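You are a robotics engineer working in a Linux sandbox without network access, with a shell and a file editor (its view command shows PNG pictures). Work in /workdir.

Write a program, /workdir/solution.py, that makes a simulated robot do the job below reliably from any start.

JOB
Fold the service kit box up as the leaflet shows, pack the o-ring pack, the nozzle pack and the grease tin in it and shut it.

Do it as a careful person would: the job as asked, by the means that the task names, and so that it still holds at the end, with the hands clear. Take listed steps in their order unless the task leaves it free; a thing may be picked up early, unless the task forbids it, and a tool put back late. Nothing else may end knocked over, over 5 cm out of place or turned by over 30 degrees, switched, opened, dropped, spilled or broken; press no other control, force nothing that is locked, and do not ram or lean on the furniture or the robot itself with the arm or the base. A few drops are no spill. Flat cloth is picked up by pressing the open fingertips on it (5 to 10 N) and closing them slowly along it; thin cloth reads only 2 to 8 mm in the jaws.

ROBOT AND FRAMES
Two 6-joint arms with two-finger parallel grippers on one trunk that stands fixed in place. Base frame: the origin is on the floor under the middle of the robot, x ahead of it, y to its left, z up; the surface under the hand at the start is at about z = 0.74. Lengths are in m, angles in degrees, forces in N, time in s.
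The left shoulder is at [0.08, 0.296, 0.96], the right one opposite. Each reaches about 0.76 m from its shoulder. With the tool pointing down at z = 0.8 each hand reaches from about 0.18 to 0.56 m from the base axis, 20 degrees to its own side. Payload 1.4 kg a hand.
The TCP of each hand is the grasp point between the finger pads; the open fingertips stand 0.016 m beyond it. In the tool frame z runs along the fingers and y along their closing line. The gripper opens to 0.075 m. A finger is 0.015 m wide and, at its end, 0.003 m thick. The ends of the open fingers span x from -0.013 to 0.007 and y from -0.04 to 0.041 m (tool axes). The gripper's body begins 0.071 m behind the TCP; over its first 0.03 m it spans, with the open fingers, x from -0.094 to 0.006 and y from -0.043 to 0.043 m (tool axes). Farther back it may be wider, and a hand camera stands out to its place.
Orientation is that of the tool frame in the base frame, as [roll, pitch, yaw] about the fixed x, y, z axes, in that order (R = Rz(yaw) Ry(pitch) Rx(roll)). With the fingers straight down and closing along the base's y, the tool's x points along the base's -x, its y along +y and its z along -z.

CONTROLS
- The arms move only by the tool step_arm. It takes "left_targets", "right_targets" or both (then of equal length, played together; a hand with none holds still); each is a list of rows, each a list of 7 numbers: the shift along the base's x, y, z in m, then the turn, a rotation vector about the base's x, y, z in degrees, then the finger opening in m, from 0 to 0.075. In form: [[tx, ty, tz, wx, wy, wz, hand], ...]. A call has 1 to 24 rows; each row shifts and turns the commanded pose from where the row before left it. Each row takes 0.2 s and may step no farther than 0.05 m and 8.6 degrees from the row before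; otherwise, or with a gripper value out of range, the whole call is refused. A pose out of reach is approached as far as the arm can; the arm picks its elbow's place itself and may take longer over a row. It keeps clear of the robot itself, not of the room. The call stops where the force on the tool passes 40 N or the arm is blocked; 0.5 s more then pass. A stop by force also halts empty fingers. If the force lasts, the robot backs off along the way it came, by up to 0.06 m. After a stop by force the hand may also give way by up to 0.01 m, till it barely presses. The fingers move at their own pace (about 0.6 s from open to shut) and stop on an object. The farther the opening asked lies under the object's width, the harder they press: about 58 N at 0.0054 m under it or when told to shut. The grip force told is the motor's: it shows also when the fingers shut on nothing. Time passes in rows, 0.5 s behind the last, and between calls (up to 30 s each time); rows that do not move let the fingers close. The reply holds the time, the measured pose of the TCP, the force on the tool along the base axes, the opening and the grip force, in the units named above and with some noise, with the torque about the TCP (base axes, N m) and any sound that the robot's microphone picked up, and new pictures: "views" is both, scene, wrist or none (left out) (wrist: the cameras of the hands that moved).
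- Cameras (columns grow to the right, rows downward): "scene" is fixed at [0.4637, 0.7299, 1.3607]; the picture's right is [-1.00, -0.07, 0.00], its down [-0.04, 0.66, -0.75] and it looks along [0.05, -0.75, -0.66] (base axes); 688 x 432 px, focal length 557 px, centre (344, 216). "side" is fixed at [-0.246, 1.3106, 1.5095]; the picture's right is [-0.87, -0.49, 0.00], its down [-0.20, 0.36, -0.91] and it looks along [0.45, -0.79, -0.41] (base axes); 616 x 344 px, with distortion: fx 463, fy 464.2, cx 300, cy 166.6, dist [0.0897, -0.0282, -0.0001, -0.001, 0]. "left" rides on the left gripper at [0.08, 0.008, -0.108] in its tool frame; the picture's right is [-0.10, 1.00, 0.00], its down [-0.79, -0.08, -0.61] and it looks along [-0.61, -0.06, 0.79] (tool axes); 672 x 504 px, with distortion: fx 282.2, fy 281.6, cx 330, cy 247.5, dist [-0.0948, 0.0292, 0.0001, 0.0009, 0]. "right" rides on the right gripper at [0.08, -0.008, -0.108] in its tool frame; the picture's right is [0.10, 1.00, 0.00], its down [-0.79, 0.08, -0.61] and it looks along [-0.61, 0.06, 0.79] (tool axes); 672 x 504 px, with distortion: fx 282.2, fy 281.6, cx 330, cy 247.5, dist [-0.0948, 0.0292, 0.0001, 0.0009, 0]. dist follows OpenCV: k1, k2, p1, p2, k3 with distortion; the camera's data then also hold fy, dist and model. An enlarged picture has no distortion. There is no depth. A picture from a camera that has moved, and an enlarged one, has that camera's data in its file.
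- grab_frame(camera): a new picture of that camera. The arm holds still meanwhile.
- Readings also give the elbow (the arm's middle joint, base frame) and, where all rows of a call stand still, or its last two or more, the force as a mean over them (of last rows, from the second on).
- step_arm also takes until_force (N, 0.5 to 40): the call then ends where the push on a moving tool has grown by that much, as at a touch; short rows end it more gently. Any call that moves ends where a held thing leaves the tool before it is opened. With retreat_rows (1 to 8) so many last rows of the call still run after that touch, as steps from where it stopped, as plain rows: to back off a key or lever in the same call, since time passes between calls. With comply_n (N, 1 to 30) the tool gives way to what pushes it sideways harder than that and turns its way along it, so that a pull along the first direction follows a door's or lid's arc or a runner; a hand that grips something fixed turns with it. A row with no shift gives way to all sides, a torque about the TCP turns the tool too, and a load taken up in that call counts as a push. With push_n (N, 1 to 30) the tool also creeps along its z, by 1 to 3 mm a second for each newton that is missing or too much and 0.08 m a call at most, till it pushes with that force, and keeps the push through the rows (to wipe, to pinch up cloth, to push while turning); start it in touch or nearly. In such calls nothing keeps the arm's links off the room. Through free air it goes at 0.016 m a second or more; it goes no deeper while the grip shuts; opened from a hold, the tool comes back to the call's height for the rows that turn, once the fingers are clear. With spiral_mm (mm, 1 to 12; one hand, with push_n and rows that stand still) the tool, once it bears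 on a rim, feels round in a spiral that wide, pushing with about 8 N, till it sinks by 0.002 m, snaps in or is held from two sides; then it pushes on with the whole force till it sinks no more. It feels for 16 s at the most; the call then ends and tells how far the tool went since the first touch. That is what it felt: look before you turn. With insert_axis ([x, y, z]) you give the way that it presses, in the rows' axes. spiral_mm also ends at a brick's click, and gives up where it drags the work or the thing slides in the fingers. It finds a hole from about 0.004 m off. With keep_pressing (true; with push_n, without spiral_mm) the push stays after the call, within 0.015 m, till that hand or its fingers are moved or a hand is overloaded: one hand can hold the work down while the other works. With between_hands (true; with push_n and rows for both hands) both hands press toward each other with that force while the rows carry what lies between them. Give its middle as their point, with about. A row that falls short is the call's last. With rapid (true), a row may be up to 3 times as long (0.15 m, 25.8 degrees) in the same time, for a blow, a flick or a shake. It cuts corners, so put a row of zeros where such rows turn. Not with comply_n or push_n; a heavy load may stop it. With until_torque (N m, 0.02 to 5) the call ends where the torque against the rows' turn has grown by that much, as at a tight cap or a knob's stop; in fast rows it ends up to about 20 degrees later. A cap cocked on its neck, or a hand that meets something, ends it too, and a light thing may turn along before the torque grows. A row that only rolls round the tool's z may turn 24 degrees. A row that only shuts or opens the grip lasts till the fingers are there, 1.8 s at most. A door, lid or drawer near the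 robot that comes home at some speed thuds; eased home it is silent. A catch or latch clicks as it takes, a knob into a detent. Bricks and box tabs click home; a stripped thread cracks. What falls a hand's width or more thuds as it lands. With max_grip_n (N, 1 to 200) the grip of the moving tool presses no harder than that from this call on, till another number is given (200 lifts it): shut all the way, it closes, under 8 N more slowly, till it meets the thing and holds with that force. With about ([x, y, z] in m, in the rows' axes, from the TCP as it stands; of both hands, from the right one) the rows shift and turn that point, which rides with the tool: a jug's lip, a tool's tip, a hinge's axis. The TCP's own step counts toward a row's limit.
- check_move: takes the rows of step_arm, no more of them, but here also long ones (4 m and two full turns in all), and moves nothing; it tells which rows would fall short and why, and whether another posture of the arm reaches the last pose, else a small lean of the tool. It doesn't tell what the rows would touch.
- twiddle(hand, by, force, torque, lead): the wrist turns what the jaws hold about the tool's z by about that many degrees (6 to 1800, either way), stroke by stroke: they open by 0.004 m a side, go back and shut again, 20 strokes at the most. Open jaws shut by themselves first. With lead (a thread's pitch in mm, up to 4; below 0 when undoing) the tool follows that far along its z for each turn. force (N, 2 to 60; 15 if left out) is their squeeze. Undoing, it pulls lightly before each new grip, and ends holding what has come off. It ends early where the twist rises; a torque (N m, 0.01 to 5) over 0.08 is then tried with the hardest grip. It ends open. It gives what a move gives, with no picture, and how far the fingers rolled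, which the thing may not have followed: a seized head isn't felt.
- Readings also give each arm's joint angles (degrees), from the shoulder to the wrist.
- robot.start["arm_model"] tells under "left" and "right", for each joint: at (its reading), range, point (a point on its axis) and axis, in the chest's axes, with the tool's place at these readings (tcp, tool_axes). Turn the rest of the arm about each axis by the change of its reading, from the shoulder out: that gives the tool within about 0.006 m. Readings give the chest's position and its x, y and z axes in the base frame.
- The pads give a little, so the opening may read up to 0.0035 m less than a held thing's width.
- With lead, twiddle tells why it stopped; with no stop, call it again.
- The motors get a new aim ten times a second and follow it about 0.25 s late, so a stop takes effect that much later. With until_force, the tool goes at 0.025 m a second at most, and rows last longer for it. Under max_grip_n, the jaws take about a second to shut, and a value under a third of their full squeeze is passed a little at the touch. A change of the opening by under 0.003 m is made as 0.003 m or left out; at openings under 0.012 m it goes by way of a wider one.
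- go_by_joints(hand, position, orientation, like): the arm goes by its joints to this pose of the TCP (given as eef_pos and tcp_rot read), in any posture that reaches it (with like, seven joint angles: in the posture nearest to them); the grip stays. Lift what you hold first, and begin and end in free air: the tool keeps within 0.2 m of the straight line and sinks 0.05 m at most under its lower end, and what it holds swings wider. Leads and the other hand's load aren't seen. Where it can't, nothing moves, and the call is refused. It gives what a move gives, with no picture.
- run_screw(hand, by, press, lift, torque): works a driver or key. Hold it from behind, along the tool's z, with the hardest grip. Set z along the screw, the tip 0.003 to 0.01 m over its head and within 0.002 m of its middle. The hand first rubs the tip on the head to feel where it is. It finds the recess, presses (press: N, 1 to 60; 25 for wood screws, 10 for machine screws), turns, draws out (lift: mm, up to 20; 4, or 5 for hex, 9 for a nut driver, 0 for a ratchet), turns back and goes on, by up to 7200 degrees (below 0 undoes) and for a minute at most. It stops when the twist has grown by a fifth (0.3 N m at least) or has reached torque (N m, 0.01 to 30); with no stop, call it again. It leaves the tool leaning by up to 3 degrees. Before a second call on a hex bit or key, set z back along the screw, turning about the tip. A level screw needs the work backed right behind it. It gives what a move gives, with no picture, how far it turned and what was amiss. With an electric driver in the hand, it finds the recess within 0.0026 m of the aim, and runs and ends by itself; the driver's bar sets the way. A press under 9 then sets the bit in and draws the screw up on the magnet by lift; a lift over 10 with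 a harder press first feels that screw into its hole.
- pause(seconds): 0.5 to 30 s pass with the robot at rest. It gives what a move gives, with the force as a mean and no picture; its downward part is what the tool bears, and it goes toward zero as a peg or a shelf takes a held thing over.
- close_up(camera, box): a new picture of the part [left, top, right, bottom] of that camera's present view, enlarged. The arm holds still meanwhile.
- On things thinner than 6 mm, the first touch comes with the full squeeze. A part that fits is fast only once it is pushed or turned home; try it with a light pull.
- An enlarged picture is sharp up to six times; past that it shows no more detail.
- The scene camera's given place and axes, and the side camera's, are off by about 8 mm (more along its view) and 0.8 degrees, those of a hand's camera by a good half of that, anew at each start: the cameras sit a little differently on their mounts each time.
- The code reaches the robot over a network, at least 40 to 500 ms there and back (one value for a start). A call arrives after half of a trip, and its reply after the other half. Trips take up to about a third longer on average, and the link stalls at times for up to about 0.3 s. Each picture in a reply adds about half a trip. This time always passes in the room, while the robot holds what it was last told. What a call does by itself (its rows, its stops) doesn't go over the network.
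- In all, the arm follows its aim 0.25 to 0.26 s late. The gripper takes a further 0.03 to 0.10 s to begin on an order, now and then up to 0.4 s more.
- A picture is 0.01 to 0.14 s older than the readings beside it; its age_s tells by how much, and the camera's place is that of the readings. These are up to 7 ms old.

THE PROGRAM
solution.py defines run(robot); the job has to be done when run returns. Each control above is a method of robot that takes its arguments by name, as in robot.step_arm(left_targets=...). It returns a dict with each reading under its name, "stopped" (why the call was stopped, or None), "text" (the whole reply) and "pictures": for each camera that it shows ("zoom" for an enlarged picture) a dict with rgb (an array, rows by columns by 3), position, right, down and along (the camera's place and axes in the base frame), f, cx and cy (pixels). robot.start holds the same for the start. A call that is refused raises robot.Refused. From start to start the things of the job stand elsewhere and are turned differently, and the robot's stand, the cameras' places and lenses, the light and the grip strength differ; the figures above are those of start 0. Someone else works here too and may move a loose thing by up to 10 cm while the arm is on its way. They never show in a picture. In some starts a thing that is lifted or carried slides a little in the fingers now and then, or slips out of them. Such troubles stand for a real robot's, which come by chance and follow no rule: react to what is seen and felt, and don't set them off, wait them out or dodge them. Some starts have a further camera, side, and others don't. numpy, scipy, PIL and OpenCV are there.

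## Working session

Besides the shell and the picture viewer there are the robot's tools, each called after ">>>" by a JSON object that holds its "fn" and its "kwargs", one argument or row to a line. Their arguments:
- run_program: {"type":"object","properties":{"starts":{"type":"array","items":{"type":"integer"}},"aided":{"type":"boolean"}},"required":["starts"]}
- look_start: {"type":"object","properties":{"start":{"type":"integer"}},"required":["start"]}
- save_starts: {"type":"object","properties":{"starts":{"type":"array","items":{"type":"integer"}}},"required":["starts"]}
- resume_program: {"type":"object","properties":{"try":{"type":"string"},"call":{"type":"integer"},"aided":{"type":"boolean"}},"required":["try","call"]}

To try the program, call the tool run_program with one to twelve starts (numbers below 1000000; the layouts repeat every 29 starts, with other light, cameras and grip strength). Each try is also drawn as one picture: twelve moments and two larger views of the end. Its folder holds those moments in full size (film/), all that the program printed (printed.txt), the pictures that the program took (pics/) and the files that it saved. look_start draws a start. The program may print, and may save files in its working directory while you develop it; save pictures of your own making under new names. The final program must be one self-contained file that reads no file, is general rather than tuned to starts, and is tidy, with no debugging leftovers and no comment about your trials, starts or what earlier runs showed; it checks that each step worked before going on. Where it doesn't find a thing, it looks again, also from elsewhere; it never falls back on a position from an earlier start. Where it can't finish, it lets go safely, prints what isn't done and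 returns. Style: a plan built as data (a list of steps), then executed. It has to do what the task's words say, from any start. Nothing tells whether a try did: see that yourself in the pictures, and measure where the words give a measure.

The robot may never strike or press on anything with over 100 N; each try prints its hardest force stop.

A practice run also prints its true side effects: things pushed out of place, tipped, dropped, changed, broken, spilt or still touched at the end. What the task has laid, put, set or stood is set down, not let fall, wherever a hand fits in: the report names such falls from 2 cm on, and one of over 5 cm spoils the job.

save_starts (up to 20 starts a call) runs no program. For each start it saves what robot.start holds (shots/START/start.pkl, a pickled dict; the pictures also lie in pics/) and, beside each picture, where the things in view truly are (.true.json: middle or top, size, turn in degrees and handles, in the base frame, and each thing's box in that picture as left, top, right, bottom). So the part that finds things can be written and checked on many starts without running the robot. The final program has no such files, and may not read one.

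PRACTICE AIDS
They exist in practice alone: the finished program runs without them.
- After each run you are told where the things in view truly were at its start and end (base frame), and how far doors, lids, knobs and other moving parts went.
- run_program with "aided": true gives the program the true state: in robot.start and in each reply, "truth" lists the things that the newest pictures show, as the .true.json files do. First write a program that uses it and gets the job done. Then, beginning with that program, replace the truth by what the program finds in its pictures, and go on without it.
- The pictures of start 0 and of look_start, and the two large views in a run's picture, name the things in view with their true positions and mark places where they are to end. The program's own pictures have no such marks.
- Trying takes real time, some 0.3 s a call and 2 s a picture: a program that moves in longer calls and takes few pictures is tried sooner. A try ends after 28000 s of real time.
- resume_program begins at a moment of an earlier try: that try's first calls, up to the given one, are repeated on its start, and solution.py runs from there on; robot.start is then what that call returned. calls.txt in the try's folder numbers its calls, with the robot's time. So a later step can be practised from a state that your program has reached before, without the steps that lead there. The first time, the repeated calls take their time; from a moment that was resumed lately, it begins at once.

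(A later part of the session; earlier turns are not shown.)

```bash
cd /workdir && cat src/work.py
```

```text
# ---------------------------------------------------------------- folding

ENDS = {"front": -1, "back": 1}


class Folder:
    """The moves that fold the card. Places are in mm on the flat blank or in the box frame."""

    def __init__(self, rig, box):
        self.rig, self.arms, self.box = rig, rig.arms, box
        self.latched = ()

    @property
    def frame(self):
        """The box frame, turned by quarters so that it runs with the base's axes."""
        return self.box.T @ pose(rz(-90 * round(yaw_of(self.box.T) / 90)))

    def way(self, R, point, opening, finger=0, push=(0, 0, 0), frame=None):
        """Waypoint with one fingertip (finger = 1 or -1 along the tool's y) or their middle at a point."""
        frame = self.frame if frame is None else frame
        tip = TIP + [0, finger * opening / 2, 0]
        return Way(frame @ pose(R, np.divide(point, 1000) - R @ tip), opening, self.frame[:3, :3] @ push)

    def tip(self, hand, finger=0):
        arm = self.arms[hand]
        return apply(inv(self.frame) @ arm.T, TIP + [0, finger * arm.opening / 2, 0]) * 1000

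    def wait(self, seconds):
        self.rig.take(self.rig.robot.pause(seconds=seconds))

    def rise(self, hand, height):
        """Waypoints that take a hand straight up till its fingertips are that high above the table."""
        arm = self.arms[hand]
        here = Way(arm.T, arm.grip)
        return [here, here.moved(UP * max(TABLE + height - apply(arm.T, TIP)[2], 0))]

    def approach(self, hand, way, height=.075, within=.0012):
        """Go over the box to a waypoint, and down to it. The wrist cannot take a half turn the back way round."""
        ways = self.rise(hand, height)
        if np.linalg.norm(difference(ways[-1].T, way.T)[3:]) > 2.5:
            ways.append(Way(pose(DOWN, ways[-1].T[:3, 3])))
        self.rig.go(hand, *ways, way.moved(UP * max(TABLE + height - apply(way.T, TIP)[2], 0)), speed=.2)
        self.rig.reach(hand, way, speed=.08, within=within)

    def park(self, *hands):
        """Take hands up and aside to where their cameras see the box, with the fingers shut."""
        hands = [hand for hand in hands if np.linalg.norm(difference(self.arms[hand].T, PARK[hand])) > .02]
        if hands:
            over = {hand: self.rise(hand, .11) for hand in hands}
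            self.rig.move({hand: [*over[hand], Way(PARK[hand], 0.)] for hand in hands}, .2)
        for hand in hands:
            if not self.arms[hand].aim_known:
                self.rig.reset(hand, Way(PARK[hand]).moved(np.array([.01, 0, -.015])).T)
                self.rig.go(hand, Way(PARK[hand], 0.))

    def hold(self, hand, x, y, lean=30, force=18, opening=.07):
        """Pin the card to the table with both fingertips, one behind the other."""
        R = leaning(-SIGN[hand] * lean, 0, -SIGN[hand] * 90)
        touch = 3 + 6.5 * sind(lean)
        self.approach(hand, self.way(R, (x, y, touch + 9), opening), within=.002)
        self.rig.go(hand, self.way(R, (x, y, touch - 2), opening),
                    self.way(R, (x, y, touch), opening, push=-force * UP), speed=.02)

    def pin(self, hand, x, y, lean=25, force=18, top=3):
        """Pin the card to the table with the shut fingers."""
        R = leaning(-SIGN[hand] * lean, 5)
        self.approach(hand, self.way(R, (x, y, top + 10), 0.), within=.002)
        self.rig.go(hand, self.way(R, (x, y, top - 1), 0.),
                    self.way(R, (x, y, top + 1), 0., push=force * np.array([0, -.18 * SIGN[hand], -1])), speed=.02)

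    def pinch(self, hand):
        self.rig.grip(hand, 0.)
        if self.arms[hand].opening < .0008:
            raise Trouble(f"the {hand} hand has missed the card")

    def carry(self, hand, target, lift=.006):
        """Take the box, which this hand grips, to another place on the table."""
        arm, middle = self.arms[hand], pose(None, (.058, 0, 0))
        grip = inv(self.box.T @ middle) @ arm.T
        d = difference(self.box.T @ middle, target @ middle)
        ways = [Way(shifted(self.box.T @ middle, d * t) @ grip, arm.grip) for t in np.linspace(0, 1, 10)]
        self.rig.go(hand, *[way.moved(UP * lift) for way in ways], speed=.08)
        self.rig.follow(hand, [ways[-1].moved(UP * lift)], within=.003, most=(3, 3, 2))
        self.rig.go(hand, ways[-1], speed=.04)
        self.box.T = arm.T @ inv(middle @ grip)
        self.box.T = pose(rz(yaw_of(self.box.T)), (*self.box.T[:2, 3], TABLE))

    def let_go(self, hand):
        self.rig.go(hand, *self.rise(hand, apply(self.arms[hand].T, TIP)[2] - TABLE + .018), speed=.04)

    # The sides. A flap that lies flat gives a finger no way under it. So it is pinned, and the
    # rest of the blank is tilted about its crease, after which it stands up a little.

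    def lift_edge(self, hand, hinge, span):
        """Lift an edge on this hand's side with a fingertip, about a crease that is pinned.

        Each lift leaves the edge a little higher, so that the finger has a better hold for the next.
        """
        s = SIGN[hand]

        def on_edge(angle, push, out=0, up=0, press=0):
            R = leaning(s * (.52 * angle - 10), .25 * angle)
            point = (0, s * (hinge + span * cosd(angle) + out), span * sind(angle) + up)
            return self.way(R, point, .036, s, (0, -s * push * cosd(angle), -push * sind(angle) - press))

        for top, seconds in ((15, .5), (28, .5), (50, 8)):
            self.approach(hand, on_edge(0, 0, 6, 8), .03 if top > 15 else .075, .002)
            self.rig.go(hand, on_edge(0, 0, 6), on_edge(0, 0, 6, press=7), speed=.02)
            self.rig.go(hand, on_edge(0, 3, press=5), on_edge(0, 6.5, press=3), speed=.02)
            self.rig.go(hand, *[on_edge(a, 6.5) for a in np.linspace(0, top, 11)[1:]], speed=.07)
            self.wait(seconds)
            self.rig.go(hand, *[on_edge(a, 4) for a in np.linspace(top, 15, 8)],
                        on_edge(10, 0), on_edge(10, 0, 15, 1), speed=.07)

    def flap_frame(self, hand, flap, angles, still="floor"):
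        """Frame on a flap's crease that runs with the base's axes if the flap lies flat on this hand's side."""
        point, axis = hinge_line(flap)
        x = SIGN[hand] * axis
        return self.box.bent(angles, still).frames()[flap] @ pose(np.c_[x, np.cross(UP, x), UP], point)

    def on_flap(self, hand, flap, angles, radius, pitch=0, opening=0., press=0, still="floor", along=0, push=(0, 0, 0)):
        """Waypoint in line with a flap, the card being bent to these angles."""
        s = SIGN[hand]
        return self.way(leaning(-s * 90, pitch), (along, s * radius, 0), opening, 0, push - press * UP,
                        self.flap_frame(hand, flap, angles, still))

    def on_side(self, hand, *args, **more):
        return self.on_flap(hand, hand + " side", *args, **more)

    def swing_side(self, hand, end, radius, pitch=0, press=0):
        start = self.box.angles[hand + " side"]
        angles = np.linspace(start, end, int(abs(end - start) / 9) + 2)[1:]
        self.rig.go(hand, *[self.on_side(hand, {hand + " side": a}, radius, pitch, 0., press) for a in angles], speed=.08)
        self.box.angles[hand + " side"] = end

    def take_flap(self, hand, flap, width, crease):
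        """Slide a finger under a flap that stands up a little on a crease, and grip it."""
        s, opening = SIGN[hand], .014
        slope = max(38, self.box.angles[crease])
        R = leaning(s * (slope - 90))
        edge = apply(inv(self.frame) @ self.flap_frame(hand, flap, {}), (0, s * width / 1000, 0)) * 1000 - [0, 0, 1.5]
        depth = min((edge[2] + 1.5 - 4) / sind(slope) + 2, 20)
        under = edge + R[:, 2] * depth
        under[2] = max(under[2] - 2, 4)
        self.approach(hand, self.way(R, (0, edge[1] + s * 8, max(edge[2] - 3.5, 4)), opening, s))
        self.rig.go(hand, self.way(R, under, opening, s), speed=.02)
        self.rig.go(hand, self.on_flap(hand, flap, {crease: slope}, width - depth, 0, opening), speed=.03)
        self.pinch(hand)
        self.box.angles[crease] = slope
        return width - depth

    def take_side(self, hand):
        """Grip a side, and raise it if it hardly stands up. Tells how far from its crease it is held."""
        side = hand + " side"
        if self.box.angles[side] > 35:
            self.approach(hand, self.on_side(hand, {}, 60, 0, .026), within=.003)
            self.rig.reach(hand, self.on_side(hand, {}, 20, 0, .026), speed=.05)
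            self.pinch(hand)
            return 20
        radius = self.take_flap(hand, side, 45.3, side)
        self.swing_side(hand, 105, radius, 0, 2)
        self.swing_side(hand, 50, radius)
        return radius

    def lift_right_side(self):
        self.hold("right", 0, -112, 20)
        self.lift_edge("left", -86.5, 218.3)
        self.let_go("right")
        self.box.angles["right side"] = 10

    def lift_left_side(self):
        radius = self.take_side("right")
        self.swing_side("right", 50, radius)
        self.hold("left", 0, 112, 20)
        self.tilt_by_side("right", radius)
        self.box.angles["left side"] = 12
        self.park("left")
        self.set_side("right")

    def stand_side(self, hand):
        self.take_side(hand)
        self.set_side(hand)

    def tilt_by_side(self, hand, radius):
        """Tilt the blank by the side that this hand grips, while the other side is pinned."""
        far = OTHER[hand] + " side"
        up = [self.on_side(hand, {far: a, hand + " side": 50 - .4 * a}, radius, 0, still=far) for a in range(0, 57, 7)]
        self.rig.go(hand, *up[1:], speed=.08)
        self.wait(8)
        self.rig.go(hand, *up[:1:-1], speed=.08)
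        self.let_go(OTHER[hand])
        self.rig.go(hand, up[0], speed=.08)

    def set_side(self, hand):
        """Bend a raised side well over, so that it springs back to upright."""
        radius, pitch = 22, 33
        self.rig.grip(hand, .016)
        self.rig.reach(hand, self.on_side(hand, {}, radius, pitch, .016))
        self.rig.grip(hand, 0.)
        self.swing_side(hand, 141, radius, pitch, 3)
        self.wait(20)
        self.swing_side(hand, 83, radius, pitch)
        self.rig.grip(hand, .02)
        self.rig.go(hand, self.on_side(hand, {}, 60, pitch, .02))

    # The ears. A fresh crease is stiffer than the side's folded one, so it is first bent in the
    # grip; then the ear is swept round and pinched toward the side.

    def crease_ear(self, hand, end):
        s, e, ear = SIGN[hand], ENDS[end], f"{hand} {end} ear"

        def on_ear(angle, side, opening=0., height=26):
            frame = self.box.bent({ear: angle, hand + " side": side}).frames()[ear]
            return self.way(leaning(-s * 90, 13 * e), (e * 98, s * (86.5 + height), 1.5), opening, frame=frame)

        angle, side = self.box.angles[ear], self.box.angles[hand + " side"]
        self.approach(hand, on_ear(angle, side, .024), within=.002)
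        self.rig.grip(hand, 0.)
        self.rig.go(hand, *[on_ear(a, 88) for a in np.linspace(angle, 68, 8)[1:]], on_ear(55, 88), on_ear(42, 86), speed=.08)
        self.rig.grip(hand, .02)
        self.box.angles[ear] = 32

    def set_ear(self, hand, end, over):
        s, e, ear = SIGN[hand], ENDS[end], f"{hand} {end} ear"
        hinge = np.array([e * 65.7, s * 86.5])
        finger = np.array([(x, -s * y, z - 16) for z, flare, thick in FINGER_SECTIONS
                           for x in (flare, 6.5) for y in (0, thick)])
        finger = np.vstack([np.linspace(a, b, 8) for a, b in zip(finger, finger[4:])])

        def behind(angle, push=0, clear=0):
            def by(angles, values):
                return np.interp(angle, angles, values)

            R = leaning(0, 12 if e > 0 else by((50, 100), (-13, 0)))
            along, ahead = np.array([e * cosd(angle), -s * sind(angle)]), np.array([-e * sind(angle), -s * cosd(angle)])
            corners = finger @ R.T
            front = (corners[corners[:, 2] < 16, :2] @ ahead).max()
            point = hinge + along * by((90, 130), (40, 33 + 3 * e)) - ahead * (1.5 + front + clear)
            gap = by((70, 105), (104, 88.5)) - s * point[1]
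            return self.way(R, (*point, 27), gap / 1000, -s, (*ahead * push * by((40, 70, 100, 130), (0, 1, 1, 0)), 0))

        angle = self.box.angles[ear]
        self.approach(hand, behind(angle, clear=12), within=.002)
        self.rig.go(hand, *[behind(a, 1) for a in np.linspace(angle, over, 13)], speed=.04)
        self.wait(15)
        self.rig.go(hand, *[behind(a) for a in np.linspace(over, 78, 9)[1:]], speed=.05)
        self.box.angles[ear] = 92

    def fold_ear(self, hand, end):
        angle = self.box.angles[f"{hand} {end} ear"]
        self.hold(OTHER[hand], 60 if end == "front" else -12, -55 * SIGN[hand], opening=.06)
        if angle < 22:
            self.crease_ear(hand, end)
        self.set_ear(hand, end, 155 if angle < 55 else 165)
        self.rig.go(hand, *self.rise(hand, .1))
        self.let_go(OTHER[hand])

    # The front, with the box turned so that it lies to the left.

    def turn_box(self, target):
        """Carry the box by its left side, which gives, so that the floor stays a little behind."""
        radius = self.take_side("left")
        self.swing_side("left", 100, radius)
        self.carry("left", target @ pose(None, (0, .013, 0)))
        self.rig.grip("left", .026)
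        self.box.T = target
        self.box.angles["left side"] = 84

    def lift_front(self):
        self.pin("right", 0, 0, 35)
        self.lift_edge("left", 69.1, 94.7)
        self.box.angles["front wall"] = 13

    def roll_front(self, over=112):
        """Raise the front wall, grip its flap right down to the upper crease and bend that."""
        self.pin("right", 0, -25, 35)
        radius = self.take_flap("left", "inner wall", 42.9, "front wall")
        self.rig.go("left", *[self.on_flap("left", "inner wall", {"front wall": a}, radius, 0, 0., 1)
                              for a in np.linspace(self.box.angles["front wall"], 85, 7)[1:]], speed=.06)

        def on_top(angle, press=0, opening=0.):
            angles = {"front wall": max(85 - angle, 3), "wall top": angle}
            return self.on_flap("left", "wall top", angles, 2.5, 0, opening, press)

        self.rig.grip("left", .014)
        self.rig.reach("left", on_top(0, 0, .014), speed=.04)
        self.rig.grip("left", 0.)
        self.rig.go("left", *[on_top(a, min(a / 4, 5)) for a in np.linspace(0, 82, 11)[1:]], speed=.05)
        self.park("right")
        self.rig.go("left", *[on_top(a, 7.5) for a in np.linspace(82, over, 6)[1:]], speed=.05)
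        self.wait(15)
        self.rig.go("left", *[on_top(a, 2) for a in np.linspace(over, 70, 7)[1:]], speed=.06)
        self.rig.grip("left", .03)
        self.rig.go("left", *self.rise("left", .09))
        self.box.angles |= {"front wall": 12, "wall top": 62}

    def lock_front(self):
        """Fold the inner wall down over the ears and work its tabs into the floor's slots till both click."""
        clicks, self.latched = self.rig.clicks, ()
        self.pin("right", 0, -25, 35)
        self.raise_front()
        first = self.box.angles["wall top"] - 28
        for angles, speed in (([first], .01), ((55, 70), .03), ((85, 95, 105, 115, 130), .03), ((145, 158), .03)):
            miss = self.rig.follow("left", [self.over_front(a) for a in angles], speed)
            if miss > .01 or self.arms["left"].opening > self.arms["left"].grip + .006:
                raise Trouble("the inner wall does not fold down")
        self.rig.grip("left", .026)
        self.rig.go("left", self.way(leaning(), (0, 71, 14), .026, 1), speed=.02)
        for presses in range(1, 6):
            self.press_front()
            if presses > 1 and self.rig.clicks >= clicks + 2:
                break
        self.rig.grip("left", .03)
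        self.box.angles |= {"front wall": 89, "wall top": 87, "inner wall": 93}
        self.latched = ("wall top", "inner wall") if self.rig.clicks >= clicks + 2 else ()

    def press_front(self):
        """Pinch the double wall, bear down on it, and ease the pinch till the fingers wipe down it."""
        self.rig.grip("left", 0., max_grip_n=200)
        self.rig.go("left", self.way(leaning(), (0, 65.6, 12), 0., 0, -12 * UP), speed=.03)
        for force in (15, 8, 4):
            self.rig.grip("left", 0., max_grip_n=force)
        self.rig.go("left", Way(self.arms["left"].T, 0.))
        self.rig.grip("left", .018, max_grip_n=200)
        self.rig.reach("left", self.way(leaning(), (0, 65.6, 16), .018), speed=.02)

    def behind_front(self, angle, push=0, out=0):
        """The outer finger under or behind the front wall, the inner one high over the flap."""
        R = leaning(np.interp(angle, (40, 85), (-40, -50)))
        along, outward = np.array([0, cosd(angle), sind(angle)]), np.array([0, sind(angle), -cosd(angle)])
        face = np.array([0, 69.1, 1.5]) + 1.5 * outward
        corner = face + 47 * along
        point = face + 34 * along if angle > 50 else corner + R[:, 2] * min(10.5, (corner[2] - 4) / sind(50))
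        return self.way(R, point + [0, out, 0], OPEN, 1, -push * outward)

    def raise_front(self):
        """Wedge the outer finger under the front wall and push it upright."""
        angle = self.box.angles["front wall"]
        self.approach("left", self.behind_front(angle, out=12))
        self.rig.go("left", *[self.behind_front(a, min(4, (a - angle) / 6)) for a in np.linspace(angle, 88, 13)], speed=.05)
        self.rig.follow("left", [self.behind_front(88, 4)], .03, .002, (2, 2, 3))
        self.box.angles["front wall"] = 45

    def over_front(self, angle, front=89):
        """The outer finger behind the upright front wall, the inner one on the inner wall."""
        top = min(angle, 90)
        frames = self.box.bent({"front wall": front, "wall top": top, "inner wall": angle - top}).frames()
        inner = apply(inv(self.frame) @ frames["inner wall"], (-.152, 0, 0)) * 1000
        height = min(inner[2], 34)
        across = np.array([0, 70.6 + height * cosd(front), height]) - inner
        R = leaning(np.degrees(np.arctan2(across[2], across[1])))
        push = 0, np.interp(angle, (60, 95), (-4, -.5)), -np.interp(angle, (60, 90, 105, 180), (0, 4, 8, 6))
        return self.way(R, inner, np.linalg.norm(across) / 1000, -1, push)

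    # The lid, which lies to the right.

    def on_front(self, opening=0., tip=0):
        """Waypoint astride the finished front wall, the box being tipped over its foot."""
        return self.way(leaning(), (0, 65.6, 24), opening, 0, -4 * UP * (tip < 0), self.tipping(tip) @ self.frame)

    def grip_front(self):
        self.approach("left", self.on_front(.035))
        self.rig.grip("left", 0.)

    def steady_tray(self):
        """Grip the front wall and lean on it a little, so that the grip does not tip the lid up."""
        self.grip_front()
        self.rig.go("left", self.on_front(tip=-2), speed=.02)

    def release_tray(self):
        self.rig.go("left", self.on_front(), speed=.02)
        self.rig.grip("left", .035)

    def shift_tray(self, target):
        self.grip_front()
        self.carry("left", target, .003)
        self.rig.grip("left", .035)

    def tipping(self, angle):
        return turn_about(self.box.at(-70.6, 0, 0), -self.box.T[:3, 1], np.radians(angle))

    def on_wing(self, side, angle, back, opening=0., out=0, tip=0, push=0):
        """Waypoint that takes a wing by its end, the fingers pointing along its crease."""
        s, wing = SIGN[side], side + " wing"
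        frames = self.box.bent({wing: angle, "back wall": back}).frames()
        R = rz(s * 10) @ np.array([[0, 0, -1], [-s, 0, 0], [0, s, 0]])
        way = self.way(R, (209 + out, s * 110, 1.5), opening, frame=self.tipping(tip) @ frames[wing])
        way.push = push * frames["lid"][:3, :3] @ (1, 0, 1)
        return way

    def take_wing(self, side, angle, tip=0):
        back, now = self.box.angles["back wall"], self.box.angles[side + " wing"]
        lag = apply(self.on_wing(side, now, back, tip=tip).T, TIP) - apply(self.on_wing(side, angle, back, tip=tip).T, TIP)
        self.approach("right", self.on_wing(side, angle + 14, back, .065, 42, tip).moved(lag), .12, .004)
        self.rig.reach("right", self.on_wing(side, angle, back, .065, 0, tip).moved(lag), within=.002)
        self.pinch("right")

    def raise_back(self):
        """Tip the box till a finger fits under a wing, and hold the lid up while the box goes down."""
        self.rig.go("left", *[self.on_front(tip=a) for a in (7, 14, 20)])
        self.take_wing("left", 18, 20)
        steps = np.linspace(0, 1, 9)[1:]
        self.rig.move({"left": [self.on_front(tip=20 - 20 * t) for t in steps],
                       "right": [self.on_wing("left", 18, 32 * t, tip=20 - 20 * t, push=2) for t in steps]})
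        self.box.angles["back wall"] = 32

    def set_wing(self, side, start, high, over=150):
        """Twist the gripped wing well over, while the back wall goes up to high."""
        back = self.box.angles["back wall"]
        self.rig.go("right", *[self.on_wing(side, a, np.interp(a, (start, 90, over), (back, 48, high)), push=2.5)
                               for a in np.linspace(start, over, 14)])
        self.wait(15)
        self.rig.go("right", *[self.on_wing(side, a, b) for a, b in np.linspace((over, high), (88, 35), 7)[1:]])
        self.rig.grip("right", .03)
        self.rig.go("right", self.on_wing(side, 88, 35, .03, 85))
        self.box.angles |= {side + " wing": 88, "back wall": 33}

    def fold_wing(self, side):
        """The left hand holds the tray while the right one bends a wing."""
        start, high = (18, 76) if side == "left" else (27, 68)
        start = max(start, self.box.angles[side + " wing"])
        self.steady_tray()
        if self.box.angles["back wall"] < 20:
            self.raise_back()
        else:
            self.take_wing(side, start)
        self.set_wing(side, start, high)
        self.release_tray()

    def bend_tuck(self, over=105):
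        """Take the tuck and lower the lid under it, which bends its crease."""
        angle, back = self.box.angles["tuck"], self.box.angles["back wall"]

        def on_tuck(angle, back, opening=0., radius=20):
            return self.on_flap("right", "tuck", {"tuck": angle, "back wall": back}, radius, 27, opening)

        def bending(angle, *more):
            return on_tuck(angle, np.interp(angle, (0, 30, over), (back, back - 5, 22)), *more)

        self.steady_tray()
        self.approach("right", bending(angle, .06, 55), .12, .004)
        self.rig.reach("right", bending(angle, .06), within=.002)
        self.pinch("right")
        self.rig.go("right", *map(bending, np.linspace(angle, over, 10)[1:]))
        self.wait(10)
        self.rig.go("right", *[on_tuck(a, b) for a, b in np.linspace((over, 22), (60, back), 6)[1:]])
        self.rig.grip("right", .03)
        self.rig.go("right", on_tuck(60, back, .03, 55))
        self.box.angles["tuck"] = 60
        self.release_tray()

    def on_lid(self, lid, back=90, push=0, clear=6, press=0):
        """The inner fingertip on the outside of the lid, the outer one over its crease."""
        F = inv(self.frame) @ self.box.bent({"lid": lid, "back wall": back}).frames()["lid"]
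        R = leaning(min(np.interp(back, (35, 60), (76, 68)), 180 - lid - back - clear), np.interp(back, (40, 75), (26, 5)))
        force = push * (F[:3, 2] + .3 * F[:3, 0] * (lid > 0)) + press * np.array([0, .25, -1])
        return self.way(R, apply(F, (.19, 0, 0)) * 1000, np.interp(back, (35, 70), (.03, .071)), 1, force)

    def lower_lid(self):
        """Push the back wall upright and the lid down till its wings are in, and hold it there."""
        lid, back = self.box.angles["lid"], self.box.angles["back wall"]
        start = self.on_lid(lid, back - 5)
        behind = tool_at(rx(-35) @ start.T[:3, :3], apply(start.T, TIP) - .055 * start.T[:3, 2] - (0, .022, 0))
        self.approach("right", Way(behind, start.opening), .12, .004)
        self.rig.go("right", start, self.on_lid(lid, back))
        self.rig.go("right", *[self.on_lid(lid, b, 1.7) for b in np.linspace(back, 90, 8)[1:]], speed=.08)
        for a in [a for a in (20, 38, 48) if a > lid] + [58]:
            self.rig.follow("right", [self.on_lid(a, 90, 2.8)], .05, .003, (3, 3, 3))
        self.box.angles |= {"lid": 60, "back wall": 90}
        if np.abs(self.tip("left") - (0, 62, 46)).max() > 9:
            raise Trouble("the tray has slipped from under the left hand")
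        self.rig.go("right", self.on_lid(60, 90, 2, 0), self.on_lid(60, 90, 0, -2, 15), speed=.03)
        if self.lid_angle() > 72:
            raise Trouble("the lid has gone down ahead of the tuck")

    def on_tuck(self, angle, lid, radius, out=0):
        """The left hand's shut fingers on the outside of the tuck. Their push leans the back wall back."""
        give = np.interp(angle, (75, 104), (0, 3))
        F = inv(self.frame) @ self.box.bent({"tuck": angle, "lid": lid + give, "back wall": 90 - give}).frames()["tuck"]
        point = apply(F, np.array([242.6 + radius, 0, -1 - out]) / 1000) * 1000
        push = .11 * max(angle - self.box.angles["tuck"], 0) * unit((0, -69.1, 30) - point)
        return self.way(leaning(-45, 5), point, 0., 0, push)

    def lid_angle(self):
        """How far the lid is down from upright, by the right hand's inner finger on it."""
        _, y, z = self.tip("right", 1)
        return np.degrees(np.arctan2(y + 69.1, z - 46.4)) + 1.5

    def tuck_in(self):
        """Push the tuck inward while the lid goes down, till it is behind the front wall.

        The fingertip creeps toward the crease while it dwells, so the tuck is bent in one move.
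        """
        angle, lid, here = self.box.angles["tuck"], self.lid_angle(), Way(self.arms["left"].T, 0.)
        self.rig.go("left", here, here.moved(-.04 * here.T[:3, 2]),
                    self.on_tuck(angle, lid, 23, 25), self.on_tuck(angle, lid, 23, 5))
        bending = [self.on_tuck(a, lid + 1, 23) for a in np.linspace(angle, 98, 5)]
        self.rig.go("left", *bending, speed=.03)
        self.rig.follow("left", bending[-1:], .03, .002, (3, 5, 2))
        for lid, radius in ((66, 23), (70, 24), (74, 24), (78, 19)):
            way = self.on_tuck(102, lid, radius)
            self.rig.move({"left": [way], "right": [self.on_lid(lid, 90, 0, -2, 15)]}, .03)
            if apply(self.arms["left"].T, TIP)[1] < apply(way.T, TIP)[1] - .006:
                raise Trouble("the fingertip has slipped off the tuck")
            self.rig.follow("left", [way], .03, .002, (3, 5, 2))
        self.rig.go("right", *[self.on_lid(a, 90, 0, -1, 15) for a in (81, 84)], speed=.04)
        if self.lid_angle() < 79:
            raise Trouble("the tuck does not go in behind the front wall")
        self.rig.go("left", Way(self.arms["left"].T, 0.), self.on_tuck(90, 74, 22, 30))
        self.rig.go("right", self.on_lid(90, 90, 0, 0, 12), self.on_lid(90, 90, 0, 5, 10), speed=.04)
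        self.let_go("right")
        self.box.angles |= {"lid": 93, "back wall": 89, "tuck": 86}

    def shut(self):
        self.pin("left", 0, 59, 60, 15, 49)
        self.lower_lid()
        self.tuck_in()

    def press_lid(self):
        """Press a lid that has stopped short down by its front."""
        _, y, z = apply(inv(self.frame), self.box.at(225, 0, 0, "lid")) * 1000
        self.approach("left", self.way(leaning(-15, 5), (0, y, z + 12), 0.), within=.002)
        self.rig.follow("left", [self.way(leaning(-15, 5), (0, 42, 46), 0., 0, -2 * UP)], .03, .002, (2, 2, 6))
        self.let_go("left")
        self.box.angles |= {"lid": 93, "back wall": 89, "tuck": 86}
```

```bash
cd /workdir && sed -n 120,260p exp/dev.py; cat build.sh; sed -n 325,447p src/task.py
```

```text
    finally: print('  survey',[len(v) for v in job.looks.values()],[len(v) for v in job.tips.values()],getattr(job,'misfits',np.zeros(0))*1000)
    report(job,'  surveyed')
def find(t,views,centre,reach):
    ok=_find(t,views,centre,reach)
    if len(views)==1 or reach>.2: print(f'    {t.name}',t.T[:3,3]*1000 if ok else None,f'{yaw_of(t.T):.0f}' if ok else '')
    return ok
_hold=Job.check_hold
def check_hold(job,hand):
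    t=job.held[hand]; r=job.rig.robot; r.fresh={}; r.grab_frame(camera=hand); c=r.fresh.get(t.name); a=job.arms[hand]; p=true_place(job)
    if c: print(f'    held {t.name[:3]} o{a.opening*1000:.1f} at',(np.array(c['centre'])-apply(a.T,TIP)-(p[0]-job.box.T[:3,3] if p else 0))*1000,f'yaw{(c["yaw"]-yaw_of(a.T)+90)%180-90:.0f} tilt{c.get("tilt")}')
    _hold(job,hand)
Job.check_hold=check_hold; Job.look=look; Job.survey=survey; Thing.find=find
_first=first_to_do
def first_to_do(step):
    s=_first(step)
    if s is not step and not any(n is s or not n.done() for n in s.needs): print('  >',s.name)
    return s
UNTIL=FROM=None
MOVES=[]; _move=Rig.move; _grip=Rig.grip; GRIPS=[]
def rec_move(rig,paths,*a,**k):
    import sys
    b={h:(rig.arms[h].q.copy(),rig.arms[h].side.copy()) for h in paths}; _move(rig,paths,*a,**k)
    f=sys._getframe(1); names=[]
    while f and len(names)<5: names.append(f.f_code.co_name); f=f.f_back
    for h in paths:
        m=rig.arms[h]; qa=m.chain.ik(m.aim,m.q); w=paths[h][-1]
        MOVES.append(dict(n=getattr(rig.robot,'n',0),hand=h,names=names,q=m.q.copy(),qa=qa,side=m.side.copy(),q0=b[h][0],side0=b[h][1],lead=m.lead(m.q,m.side),load=m.shoulder_load(m.q),push=m.push.copy(),grip=m.grip,opening=m.opening,err=apply(m.T,TIP)-apply(w.T,TIP),force=m.force))
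def rec_grip(rig,h,o,**k):
    import sys
    _grip(rig,h,o,**k); GRIPS.append((getattr(rig.robot,'n',0),sys._getframe(1).f_code.co_name,sys._getframe(2).f_code.co_name,o,rig.arms[h].opening))
Rig.move=rec_move; Rig.grip=rec_grip
def run(robot):
    t0=time.time()
    if robot.start['time_s']>1: path,first=resumed(robot); job=load(path,robot); print('resumed',path,echo=True)
    else: job=Job(Count(robot)); first=0
    steps=plan(job)
    for k,step in list(enumerate(steps))[first:UNTIL]:
        save(k,job)
        if not step.done(): print(f'[{k}] {step.name} call {job.rig.robot.n} real{time.time()-t0:.0f}')
        try: carry_out(job,step)
        except job.rig.troubles as e: print('FAILED',step.name,e); break
    else: save(k+1,job); print('end call',job.rig.robot.n,f'real{time.time()-t0:.0f}')
    pickle.dump((MOVES,GRIPS),open('moves.pkl','wb')); job.withdraw(); print('cost',{k:(n,round(t)) for k,(n,t) in COST.items()})
def snap(job,tag,cam='scene',hand=None,size=.05):
    r=job.rig.robot
    if hand: pts=apply(job.arms[hand].T,TIP)+block(*[(-1000,1000)]*3)*size
    else: pts=extent(job.box,size)
    v=job.eyes.take(cam,pts); cv2.imwrite(f's_{r.n:04d}_{tag}.jpg',v.rgb[...,::-1]); return v
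#!/bin/bash
cd /workdir; cat src/kin.py src/card.py src/vision.py src/motion.py src/body.py src/track.py src/find.py src/work.py src/task.py "$@" > solution.py; python3 -c "import runpy; runpy.run_path('solution.py')['run']" && echo built
    def pack(self, thing):
        hand, berth = self.pick(thing), self.berth(thing)
        if hand:
            self.put(hand, berth, self.headroom(hand))
            self.rig.go(hand, *self.rise(hand, .07))
            thing.packed = thing.find([self.eyes.take(hand)], berth[:3, 3], .015)

    def locked(self):
        angles = self.box.angles
        return angles["front wall"] > 82 and angles["wall top"] + angles["inner wall"] > 168

    def front_is_lifted(self):
        return self.box.at(-163.8, 0, 0, "inner wall")[2] - self.box.T[2, 3] > .0115

    def is_shut(self, within):
        """Whether the tuck is in and the lid is level within so many degrees."""
        angles = self.box.angles
        return angles["back wall"] > 80 and angles["back wall"] + angles["lid"] > 180 - within and angles["tuck"] > 45

    def lies_at(self, T, within=.012, turn=4):
        d = difference(self.box.T, T)
        return np.linalg.norm(d[:3]) < within and abs(np.degrees(d[5])) < turn


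# ---------------------------------------------------------------- the plan

# creases: those that the step bends, with the angles to look for them at; None if there is nothing to look at.
# needs: steps whose results have to hold before this one is tried.
Step = namedtuple("Step", "name act done creases needs tries", defaults=({}, (), 5))


def plan(job):
    def bend(name, act, crease, low, high, creases, *needs):
        return Step(name, act, lambda: low <= job.box.angles[crease] <= high, creases, needs)

    def place(name, act, x, y, within=.016, turn=4, yaw=-90):
        turned = pose(rz(yaw), (x, y, TABLE))
        return Step(name, partial(act, turned), partial(job.lies_at, turned, within, turn), {}, [room])

    def clear(name, areas):
        return Step(name, lambda: job.set_aside(areas()), lambda: not job.in_the_way(areas()), {}, (), 10)

    front = {"front wall": (0, 96), "wall top": (0, 96)}
    back = {"back wall": (0, 96)}
    lid = back | {"lid": (0, 96), "tuck": (-12, 102)}
    way = clear("clear the blank's way", job.sweep)
    room = clear("make room for folding", lambda: WORK_AREA)
    flat = Step("lay the blank straight again", job.straighten, partial(job.lies_at, HOME, .025, 8), {}, [way])
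    home = Step("put the blank back", partial(job.turn_box, HOME), partial(job.lies_at, HOME, .03, 9), {}, [room])
    turned = place("turn the front to the left again", job.turn_box, .385, .045, .025, 7)
    between = place("bring the box between the hands", job.shift_tray, .36, .025)
    ears = [bend(f"fold the {hand} {end} ear in", partial(job.fold_ear, hand, end), f"{hand} {end} ear", 76, 106,
                 {f"{hand} {end} ear": (0, 135)}, home, room) for hand in HANDS for end in ENDS]
    packing = [Step(f"pack the {thing.name}", partial(job.pack, thing), partial(getattr, thing, "packed"), {}, [between], 7)
               for thing in job.things]
    shut = Step("shut the box", job.shut, partial(job.is_shut, 16), lid, [between])
    return [
        Step("find the blank", job.find_blank, lambda: len(job.places) > 0, None),
        Step("find the things to pack", partial(job.search_table, job.things),
             lambda: all(thing.T is not None for thing in job.things), None),
        Step("lay the blank straight", job.straighten, partial(job.lies_at, HOME), {}, [way], 12),
        Step("calibrate close to the blank", lambda: job.survey(LOW_VIEWS, job.box.T, .01), lambda: len(job.places) > 1,
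             {}, [flat, room]),
        bend("lift the right side", job.lift_right_side, "right side", 6, 110, {"right side": (0, 45)}, flat, room),
        bend("lift the left side", job.lift_left_side, "left side", 6, 110,
             {"right side": (0, 111), "left side": (0, 45)}, room),
        *[bend(f"stand the {hand} side up", partial(job.stand_side, hand), f"{hand} side", 76, 100,
               {f"{hand} side": (0, 111)}, room) for hand in ("right", "left")],
        *ears,
        place("turn the front to the left", job.turn_box, .385, .045),
        Step("lift the front wall", job.lift_front, job.front_is_lifted, dict.fromkeys(front, (0, 45)), [turned, room]),
        bend("bend the front wall's top", job.roll_front, "wall top", 45, 110, front, turned, room),
        Step("lock the front wall", job.lock_front, job.locked, front | {"inner wall": (0, 111)}, [turned, room]),
        bend("raise the back wall and fold the left wing", partial(job.fold_wing, "left"), "left wing", 80, 104,
             back | {"left wing": (0, 120)}, room, place("bring the left wing within reach", job.shift_tray, .365, .12)),
        bend("fold the right wing", partial(job.fold_wing, "right"), "right wing", 80, 104, back | {"right wing": (0, 120)},
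             room, place("bring the right wing within reach", job.shift_tray, .403, .14, .012, 3, -84)),
        bend("fold the tuck", job.bend_tuck, "tuck", 48, 95,
             back | {"tuck": (0, 96)}, room, place("bring the tuck within reach", job.shift_tray, .38, .11)),
        *packing,
        shut,
        Step("press the lid home", job.press_lid, partial(job.is_shut, 3), lid, [shut], 3),
    ]


def first_to_do(step):
    return next((first_to_do(need) for need in step.needs if not need.done()), step)


def attempt(job, name, act):
    try:
        act()
    except job.rig.troubles as trouble:
        print(f"Trouble while trying to {name}: {trouble}")
        job.withdraw()
        return False
    return True


def carry_out(job, goal):
    """Work on a step, and on what it needs, till the pictures show it done."""
    tries = Counter()
    while not goal.done():
        step = first_to_do(goal)
        tries[step.name] += 1
        if tries[step.name] > step.tries:
            raise Trouble(f"cannot {step.name}")
        attempt(job, step.name, step.act)
        if step.creases is not None and not any(attempt(job, "look", partial(job.look, step.creases)) for _ in range(2)):
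            raise Trouble("cannot see the box")


def run(robot):
    job = Job(robot)
    steps = plan(job)
    try:
        while steps:
            carry_out(job, steps[0])
            steps.pop(0)
        print("The box is folded, packed and shut.")
    except job.rig.troubles as trouble:
        job.withdraw()
        print(f"Giving up: {trouble}. Not done: " + "; ".join(step.name for step in steps))
```

```bash
cd /workdir && cat src/motion.py; cat src/card.py | sed -n 1,77p; sed -n 305,322p src/task.py
```

```text
# ---------------------------------------------------------------- moving the arms

DOWN = np.diag([-1., 1., -1.])
TIP = np.array([0, 0, .016])
UP = np.array([0, 0, 1.])
OPEN = 0.075


def leaning(roll=0, pitch=0, yaw=0):
    """Tool axes: fingers down, then pointing to the left by roll and ahead by pitch."""
    return rx(roll) @ ry(-pitch) @ rz(yaw) @ DOWN


def tool_at(R, tips):
    return pose(R, tips - R @ TIP)


def read_pose(reply, hand):
    R = Rotation.from_euler("xyz", reply[hand + "_tcp_rot"], degrees=True).as_matrix()
    return pose(R, reply[hand + "_eef_pos"])


def row_for(d, opening):
    return np.r_[d[:3], np.degrees(d[3:]), np.clip(opening, 0, OPEN)].tolist()


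class Trouble(Exception):
    """A step cannot go on as planned."""


class Arm:
    """One arm: its readings, their calibration, and the lead that its soft joints need."""

    FRICTION = np.radians([.43, .45, 1., 1.05, 1.1, .95])
    FRICTION_PER_LOAD = np.radians([0, .16, 0, 0, 0, 0])
    SAG = np.radians([0, -.25, -.15, 0, 0, 0])
    STIFFNESS = np.array([80., 80, 80, 10, 10, 10])
    MOST_LEAD = np.radians(9)
    BACKLASH = np.radians([.13, .1, .04, .06, .07, .08])

    def __init__(self, start, hand):
        self.hand = hand
        self.chain = Chain(start, hand)
        self.side = np.zeros(6)
        self.push = np.zeros(3)
        self.aim = read_pose(start, hand)
        self.aim_known = False
        self.grip = start[hand + "_opening"]
        self.read(start)
        self.told_mount = inv(self.aim) @ View(start["pictures"][hand]).told
        self.mount = self.told_mount
        self.offsets = np.zeros(6)
        self.base = np.eye(4)
        self.flange = np.eye(4)
        self.shoulder = self.chain.points[0]

    def read(self, reply):
        self.q = self.chain.ik(read_pose(reply, self.hand), np.radians(reply[self.hand + "_joint angles"])[Chain.REAL])
        self.opening = reply[self.hand + "_opening"]
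        self.force = np.array(reply[self.hand + "_contact_force"])

    def true_pose(self, q, side=0):
        return self.base @ self.chain.fk(q + self.offsets - side * self.BACKLASH) @ self.flange

    @property
    def T(self):
        return self.true_pose(self.q, self.side)

    @property
    def camera(self):
        return self.T @ self.mount

    def joints_for(self, T, q, lean=25):
        """Joint readings for a true pose, which the tool may miss by this lean."""
        goal = inv(self.base) @ T @ inv(self.flange)
        margins = np.radians([4, 4, 4, np.interp(np.degrees(q[2]), (35, 60), (8, 4)), 4, 4])
        q = self.chain.ik(goal, q + self.offsets, self.chain.limits + self.offsets[:, None] + np.outer(margins, [1, -1]))
        d = difference(self.chain.fk(q), goal)
        if np.linalg.norm(d[:3]) > .003 or np.degrees(np.linalg.norm(d[3:])) > lean:
            raise Trouble(f"the {self.hand} hand does not reach {T[:3, 3].round(3)}")
        return q - self.offsets

    def reaches(self, *poses):
        try:
            for T in poses:
                self.joints_for(T, self.chain.ik(tool_at(DOWN, (.35, T[1, 3], .85)), self.chain.q0), .5)
        except Trouble:
            return False
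        return True

    def stiffness(self, shift):
        """The force that the soft joints give for a shift of the tool."""
        J = self.chain.jacobian(self.q)[1][:3]
        return np.linalg.solve(J / self.STIFFNESS @ J.T, shift)

    def shoulder_load(self, q):
        T, P, A = self.chain.frames(q)
        masses = zip((1, .9, .6, .6), ((P[1] + P[2]) / 2, (P[2] + P[3]) / 2, (P[4] + P[5]) / 2, apply(T, [-.044, 0, -.1])))
        return abs(sum(np.cross(p - P[1], [0, 0, -9.8 * m]) @ A[1] for m, p in masses))

    def lead(self, q, side):
        return side * (self.FRICTION + self.FRICTION_PER_LOAD * self.shoulder_load(q)) + self.SAG

    def aims_along(self, ways):
        """The commanded poses that make the tool follow these waypoints, and the last sides."""
        q, side, aims = self.q, self.side.copy(), []
        turned = q - side * self.BACKLASH
        for way in ways:
            q = self.joints_for(way.T, q)
            step = q - turned
            moving = np.abs(step) > np.radians(.06)
            side = np.where(step * side > 0, side, np.where(moving, np.sign(step), side))
            turned = np.where(step * side > 0, q, turned)
            extra = self.chain.jacobian(q)[1][:3].T @ way.push / self.STIFFNESS
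            extra /= max(np.abs(extra).max() / self.MOST_LEAD, 1)
            side = np.where(~moving & (np.abs(extra) > np.radians(.15)), np.sign(extra), side)
            aims.append(self.chain.fk(q + side * self.BACKLASH + self.lead(q, side) + extra))
        return aims, side

    def steps_along(self, ways, speed):
        steps = [Way(self.T, self.grip, self.push)]
        for way in ways:
            steps += steps[-1].steps_to(way, speed)
        return steps[1:]

    def rows_along(self, steps):
        """The rows of step_arm for these steps, and the sides that they leave the joints on.

        The fingers answer sooner than the arm, so they get their orders a row later.
        """
        aims, side = self.aims_along(steps)
        rows, last = [], self.aim
        for aim, opening in zip(aims + aims[-1:], [self.grip] + [way.opening for way in steps]):
            d = difference(last, aim)
            n = int(max(np.linalg.norm(d[:3]) / .048, np.degrees(np.linalg.norm(d[3:])) / 8.4)) + 1
            rows += [row_for(d / n, opening)] * n
            last = aim
        return rows, side


class Way:
    """A waypoint: true pose of the tool, finger opening, and the push that it is to give."""

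    def __init__(self, T, opening=None, push=(0, 0, 0)):
        self.T, self.opening, self.push = T, opening, np.array(push, float)

    def moved(self, shift, push=(0, 0, 0)):
        return Way(pose(self.T[:3, :3], self.T[:3, 3] + shift), self.opening, push)

    def steps_to(self, other, speed):
        """Waypoints a row apart up to the other, the fingertips going straight."""
        tip = pose(None, TIP)
        d = difference(self.T @ tip, other.T @ tip)
        turn = np.linalg.norm(d[3:])
        opening = self.opening if other.opening is None else other.opening
        n = int(max(max(np.linalg.norm(d[:3]), .1 * turn) / (speed * .2), turn / .11,
                    np.linalg.norm(other.push - self.push) / 4)) + 1
        return [Way(shifted(self.T @ tip, d * t) @ inv(tip), self.opening + t * (opening - self.opening),
                    self.push + t * (other.push - self.push)) for t in np.arange(1, n + 1) / n]


class Rig:
    """Both arms and the calls to the robot."""

    def __init__(self, robot):
        self.robot = robot
        self.reply = robot.start
        self.arms = {hand: Arm(robot.start, hand) for hand in HANDS}
        self.clicks = 0

    @property
    def troubles(self):
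        return Trouble, self.robot.Refused

    def take(self, reply):
        self.reply = reply
        self.clicks += reply["text"].count("click")
        for arm in self.arms.values():
            arm.read(reply)
            if reply["stopped"] or f"{arm.hand} hand out of reach" in reply["text"]:
                arm.aim, arm.side, arm.push, arm.aim_known = read_pose(reply, arm.hand), np.zeros(6), np.zeros(3), False

    def play(self, rows, **options):
        """Give hands their rows, equally many each. Tells how many were played till the end or a stop."""
        played = 0
        while played < min(map(len, rows.values())):
            parts = {hand + "_targets": part[played:played + 24] for hand, part in rows.items()}
            reply = self.robot.step_arm(**parts, **options)
            last = re.search(r"(?:stopped in|arm can:) row (\d+)", reply["text"])
            count = int(last.group(1)) if last else 24
            for hand, part in rows.items():
                arm = self.arms[hand]
                for row in part[played:played + count]:
                    arm.aim, arm.grip = shifted(arm.aim, np.r_[row[:3], np.radians(row[3:6])]), row[6]
            played += count
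            self.take(reply)
            if any(float(short) > .005 for short in re.findall(r"short by ([\d.]+) m", reply["text"])):
                raise Trouble("a hand fell short of its way")
            if reply["stopped"]:
                break
        return played

    def move(self, paths, speed=.1, **options):
        """Take hands through lists of waypoints, together.

        Card that slides out from between open fingers ends a call too; the move then goes on.
        """
        pressing = {hand: [Way(arm.T, arm.grip, arm.push)] for hand, arm in self.arms.items()
                    if hand not in paths and arm.push.any()}
        paths = {hand: self.arms[hand].steps_along(ways, speed) for hand, ways in paths.items()}
        while True:
            plans = {hand: self.arms[hand].rows_along(ways) for hand, ways in paths.items()}
            count = max(len(rows) for rows, _ in plans.values())
            count += count > 4
            played = self.play({hand: rows + [[0] * 6 + rows[-1][6:]] * (count - len(rows))
                                for hand, (rows, _) in plans.items()}, **options)
            stopped = self.reply["stopped"]
            if not stopped:
                for hand, (_, sides) in plans.items():
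                    self.arms[hand].side, self.arms[hand].push = sides, paths[hand][-1].push
            if not stopped or "until_force" in options:
                return
            if "left the tool" not in stopped or all(self.arms[hand].grip == 0 for hand in paths):
                raise Trouble(stopped)
            if pressing:
                self.move(pressing)
            paths = {hand: ways[min(played, len(ways)) - 1:] for hand, ways in paths.items()}

    def go(self, hand, *ways, speed=.1, **options):
        self.move({hand: ways}, speed, **options)

    def reach(self, hand, *ways, speed=.1, within=.0012):
        """Go through free air and correct what the joints' friction leaves at the end."""
        self.go(hand, *ways, speed=speed)
        for _ in range(4):
            if np.linalg.norm(apply(self.arms[hand].T, TIP) - apply(ways[-1].T, TIP)) < within:
                break
            self.go(hand, ways[-1])

    def follow(self, hand, ways, speed=.04, within=.0015, most=(6, 6, 10)):
        """Go through waypoints against a load, pushing harder where the tool falls behind. Tells the last miss."""
        arm, more = self.arms[hand], np.zeros(3)
        for way in ways:
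            for _ in range(3):
                self.go(hand, Way(way.T, way.opening, way.push + more), speed=speed)
                error = apply(way.T, TIP) - apply(arm.T, TIP)
                more = np.clip(more + .7 * arm.stiffness(error), np.negative(most), most)
                if np.linalg.norm(error) < within:
                    break
        return np.linalg.norm(error)

    def reset(self, hand, T):
        """Command a pose outright, so that the aim is known again."""
        arm = self.arms[hand]
        aim = arm.chain.fk(arm.joints_for(T, arm.q))
        reply = self.robot.go_by_joints(
            hand=hand, position=aim[:3, 3].tolist(), like=self.reply[hand + "_joint angles"],
            orientation=Rotation.from_matrix(aim[:3, :3]).as_euler("xyz", degrees=True).tolist())
        arm.aim, arm.side, arm.push, arm.aim_known = aim, np.zeros(6), np.zeros(3), True
        self.take(reply)

    def ease(self):
        """Bring the aims back to where the hands are, so that they push no more."""
        rows = {}
        for hand, arm in self.arms.items():
            rows[hand] = [row_for(difference(arm.aim, arm.chain.fk(arm.q + arm.SAG)) / 6, arm.grip)] * 6
            arm.side, arm.push = np.zeros(6), np.zeros(3)
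        self.play(rows)

    def back_off(self, hand):
        """Let go of the card and draw back along the fingers."""
        arm = self.arms[hand]
        self.grip(hand, min(arm.opening + .012 * (arm.opening > .001), OPEN), max_grip_n=200)
        self.play({hand: [row_for(np.r_[-.035 * arm.T[:3, 2] + .012 * UP, 0, 0, 0] / 4, arm.grip)] * 4})

    def grip(self, hand, opening, **options):
        self.play({hand: [row_for(np.zeros(6), opening)] * 2}, **options)
        if "force" in (self.reply["stopped"] or ""):
            raise Trouble(self.reply["stopped"])


# ---------------------------------------------------------------- the card
# Box frame: origin on the table under the middle of the floor, x from the front wall to the
# lid, y to the left, z up. Outlines are those of the flat blank, in mm.

TABLE = 0.74
CARD = 0.003


def mirrored(points):
    return [(x, -y) for x, y in points[::-1]]


def both_halves(points):
    return points + mirrored(points)


def card_panels():
    """name: (parent, a point of the hinge, hinge axis, outline clockwise from above)."""
    panels = {
        "floor": (None, None, None, both_halves([(-69.1, 86.5), (69.1, 86.5)])),
        "front wall": ("floor", (-69.1, 0), (0, 1), both_halves([(-114.8, 87.9), (-69.1, 87.9)])),
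        "wall top": ("front wall", (-114, 0), (0, 1), both_halves([(-120.9, 83.9), (-114, 83.9)])),
        "inner wall": ("wall top", (-120.9, 0), (0, 1), both_halves(
            [(-163.8, 31.3), (-166.8, 32.8), (-166.8, 63.7), (-163.8, 65.2), (-163.8, 80.9), (-120.9, 83.9)])),
        "back wall": ("floor", (69.1, 0), (0, -1), both_halves([(69.1, 86.7), (114.9, 86.7)])),
        "lid": ("back wall", (114, 0), (0, -1), both_halves([(114, 83), (243.6, 83)])),
        "tuck": ("lid", (242.6, 0), (0, -1), both_halves([(242.6, 77.9), (280.4, 65.8)])),
    }
    for hand, s in zip(HANDS, (1, -1)):
        for name, parent, point, axis, outline in (
                ("side", "floor", (0, 86.5), (s, 0), [(-66.3, 86.5), (-66.3, 131.8), (66.3, 131.8), (66.3, 86.5)]),
                ("front ear", hand + " side", (-65.7, 110), (0, 1),
                 [(-65.7, 89.8), (-124.3, 89.8), (-124.3, 119.7), (-104.1, 129.8), (-65.7, 129.8)]),
                ("back ear", hand + " side", (65.7, 110), (0, -1),
                 [(65.7, 129.8), (98.7, 129.9), (119.1, 119.8), (119.1, 89.8), (65.7, 89.8)]),
                ("wing", "lid", (178, 82), (s, 0),
                 [(121, 82), (122.4, 89.8), (129.8, 99.9), (144.2, 110.4), (161.7, 119.4), (222.5, 119.4), (237, 82)])):
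            panels[f"{hand} {name}"] = (parent, (point[0], s * point[1]), axis, outline if s > 0 else mirrored(outline))
    return panels


PANELS = card_panels()
HINGES = [name for name in PANELS if name != "floor"]
SLOT = [(-60, 29.4), (-60, 65.2), (-64.5, 65.2), (-64.5, 29.4)]


def hinge_line(name):
    _, point, axis, _ = PANELS[name]
    return np.array([point[0] / 1000, point[1] / 1000, CARD / 2]), np.array([axis[0], axis[1], 0.])


class Box:
    """Where the card lies and how far each of its creases is bent (degrees)."""

    def __init__(self, T, angles=None):
        self.T = T
        self.angles = dict.fromkeys(HINGES, 0.) | (angles or {})

    def bent(self, angles, still="floor"):
        """The card with other angles, one panel staying where it is."""
        box = Box(self.T, self.angles | angles)
        if still != "floor":
            box.T = self.frames()[still] @ inv(box.frames()[still]) @ box.T
        return box

    def frames(self):
        """For each panel, the pose that takes points of the flat blank to the base frame."""
        F = {"floor": self.T}
        for name in HINGES:
            F[name] = F[PANELS[name][0]] @ turn_about(*hinge_line(name), np.radians(self.angles[name]))
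        return F

    def at(self, x, y, z, panel="floor"):
        """A point given in mm on the flat blank, carried along by a panel."""
        return apply(self.T if panel == "floor" else self.frames()[panel], np.array([x, y, z]) / 1000)
    def withdraw(self):
        """Set down what is held, let go of the card, and park."""
        with suppress(*self.rig.troubles):
            self.rig.ease()
        for hand, arm in self.arms.items():
            with suppress(*self.rig.troubles):
                if hand in self.held and arm.opening > .01:
                    self.rig.go(hand, Way(arm.T, 0.).moved((TABLE + .005 - apply(arm.T, TIP)[2]) * UP), until_force=8)
            with suppress(*self.rig.troubles):
                if hand in self.held:
                    self.release(hand)
                elif apply(arm.T, TIP)[2] < TABLE + .19:
                    self.rig.back_off(hand)
        for hand in HANDS * 2:
            with suppress(*self.rig.troubles):
                self.park(hand)

    def berth(self, thing):
```

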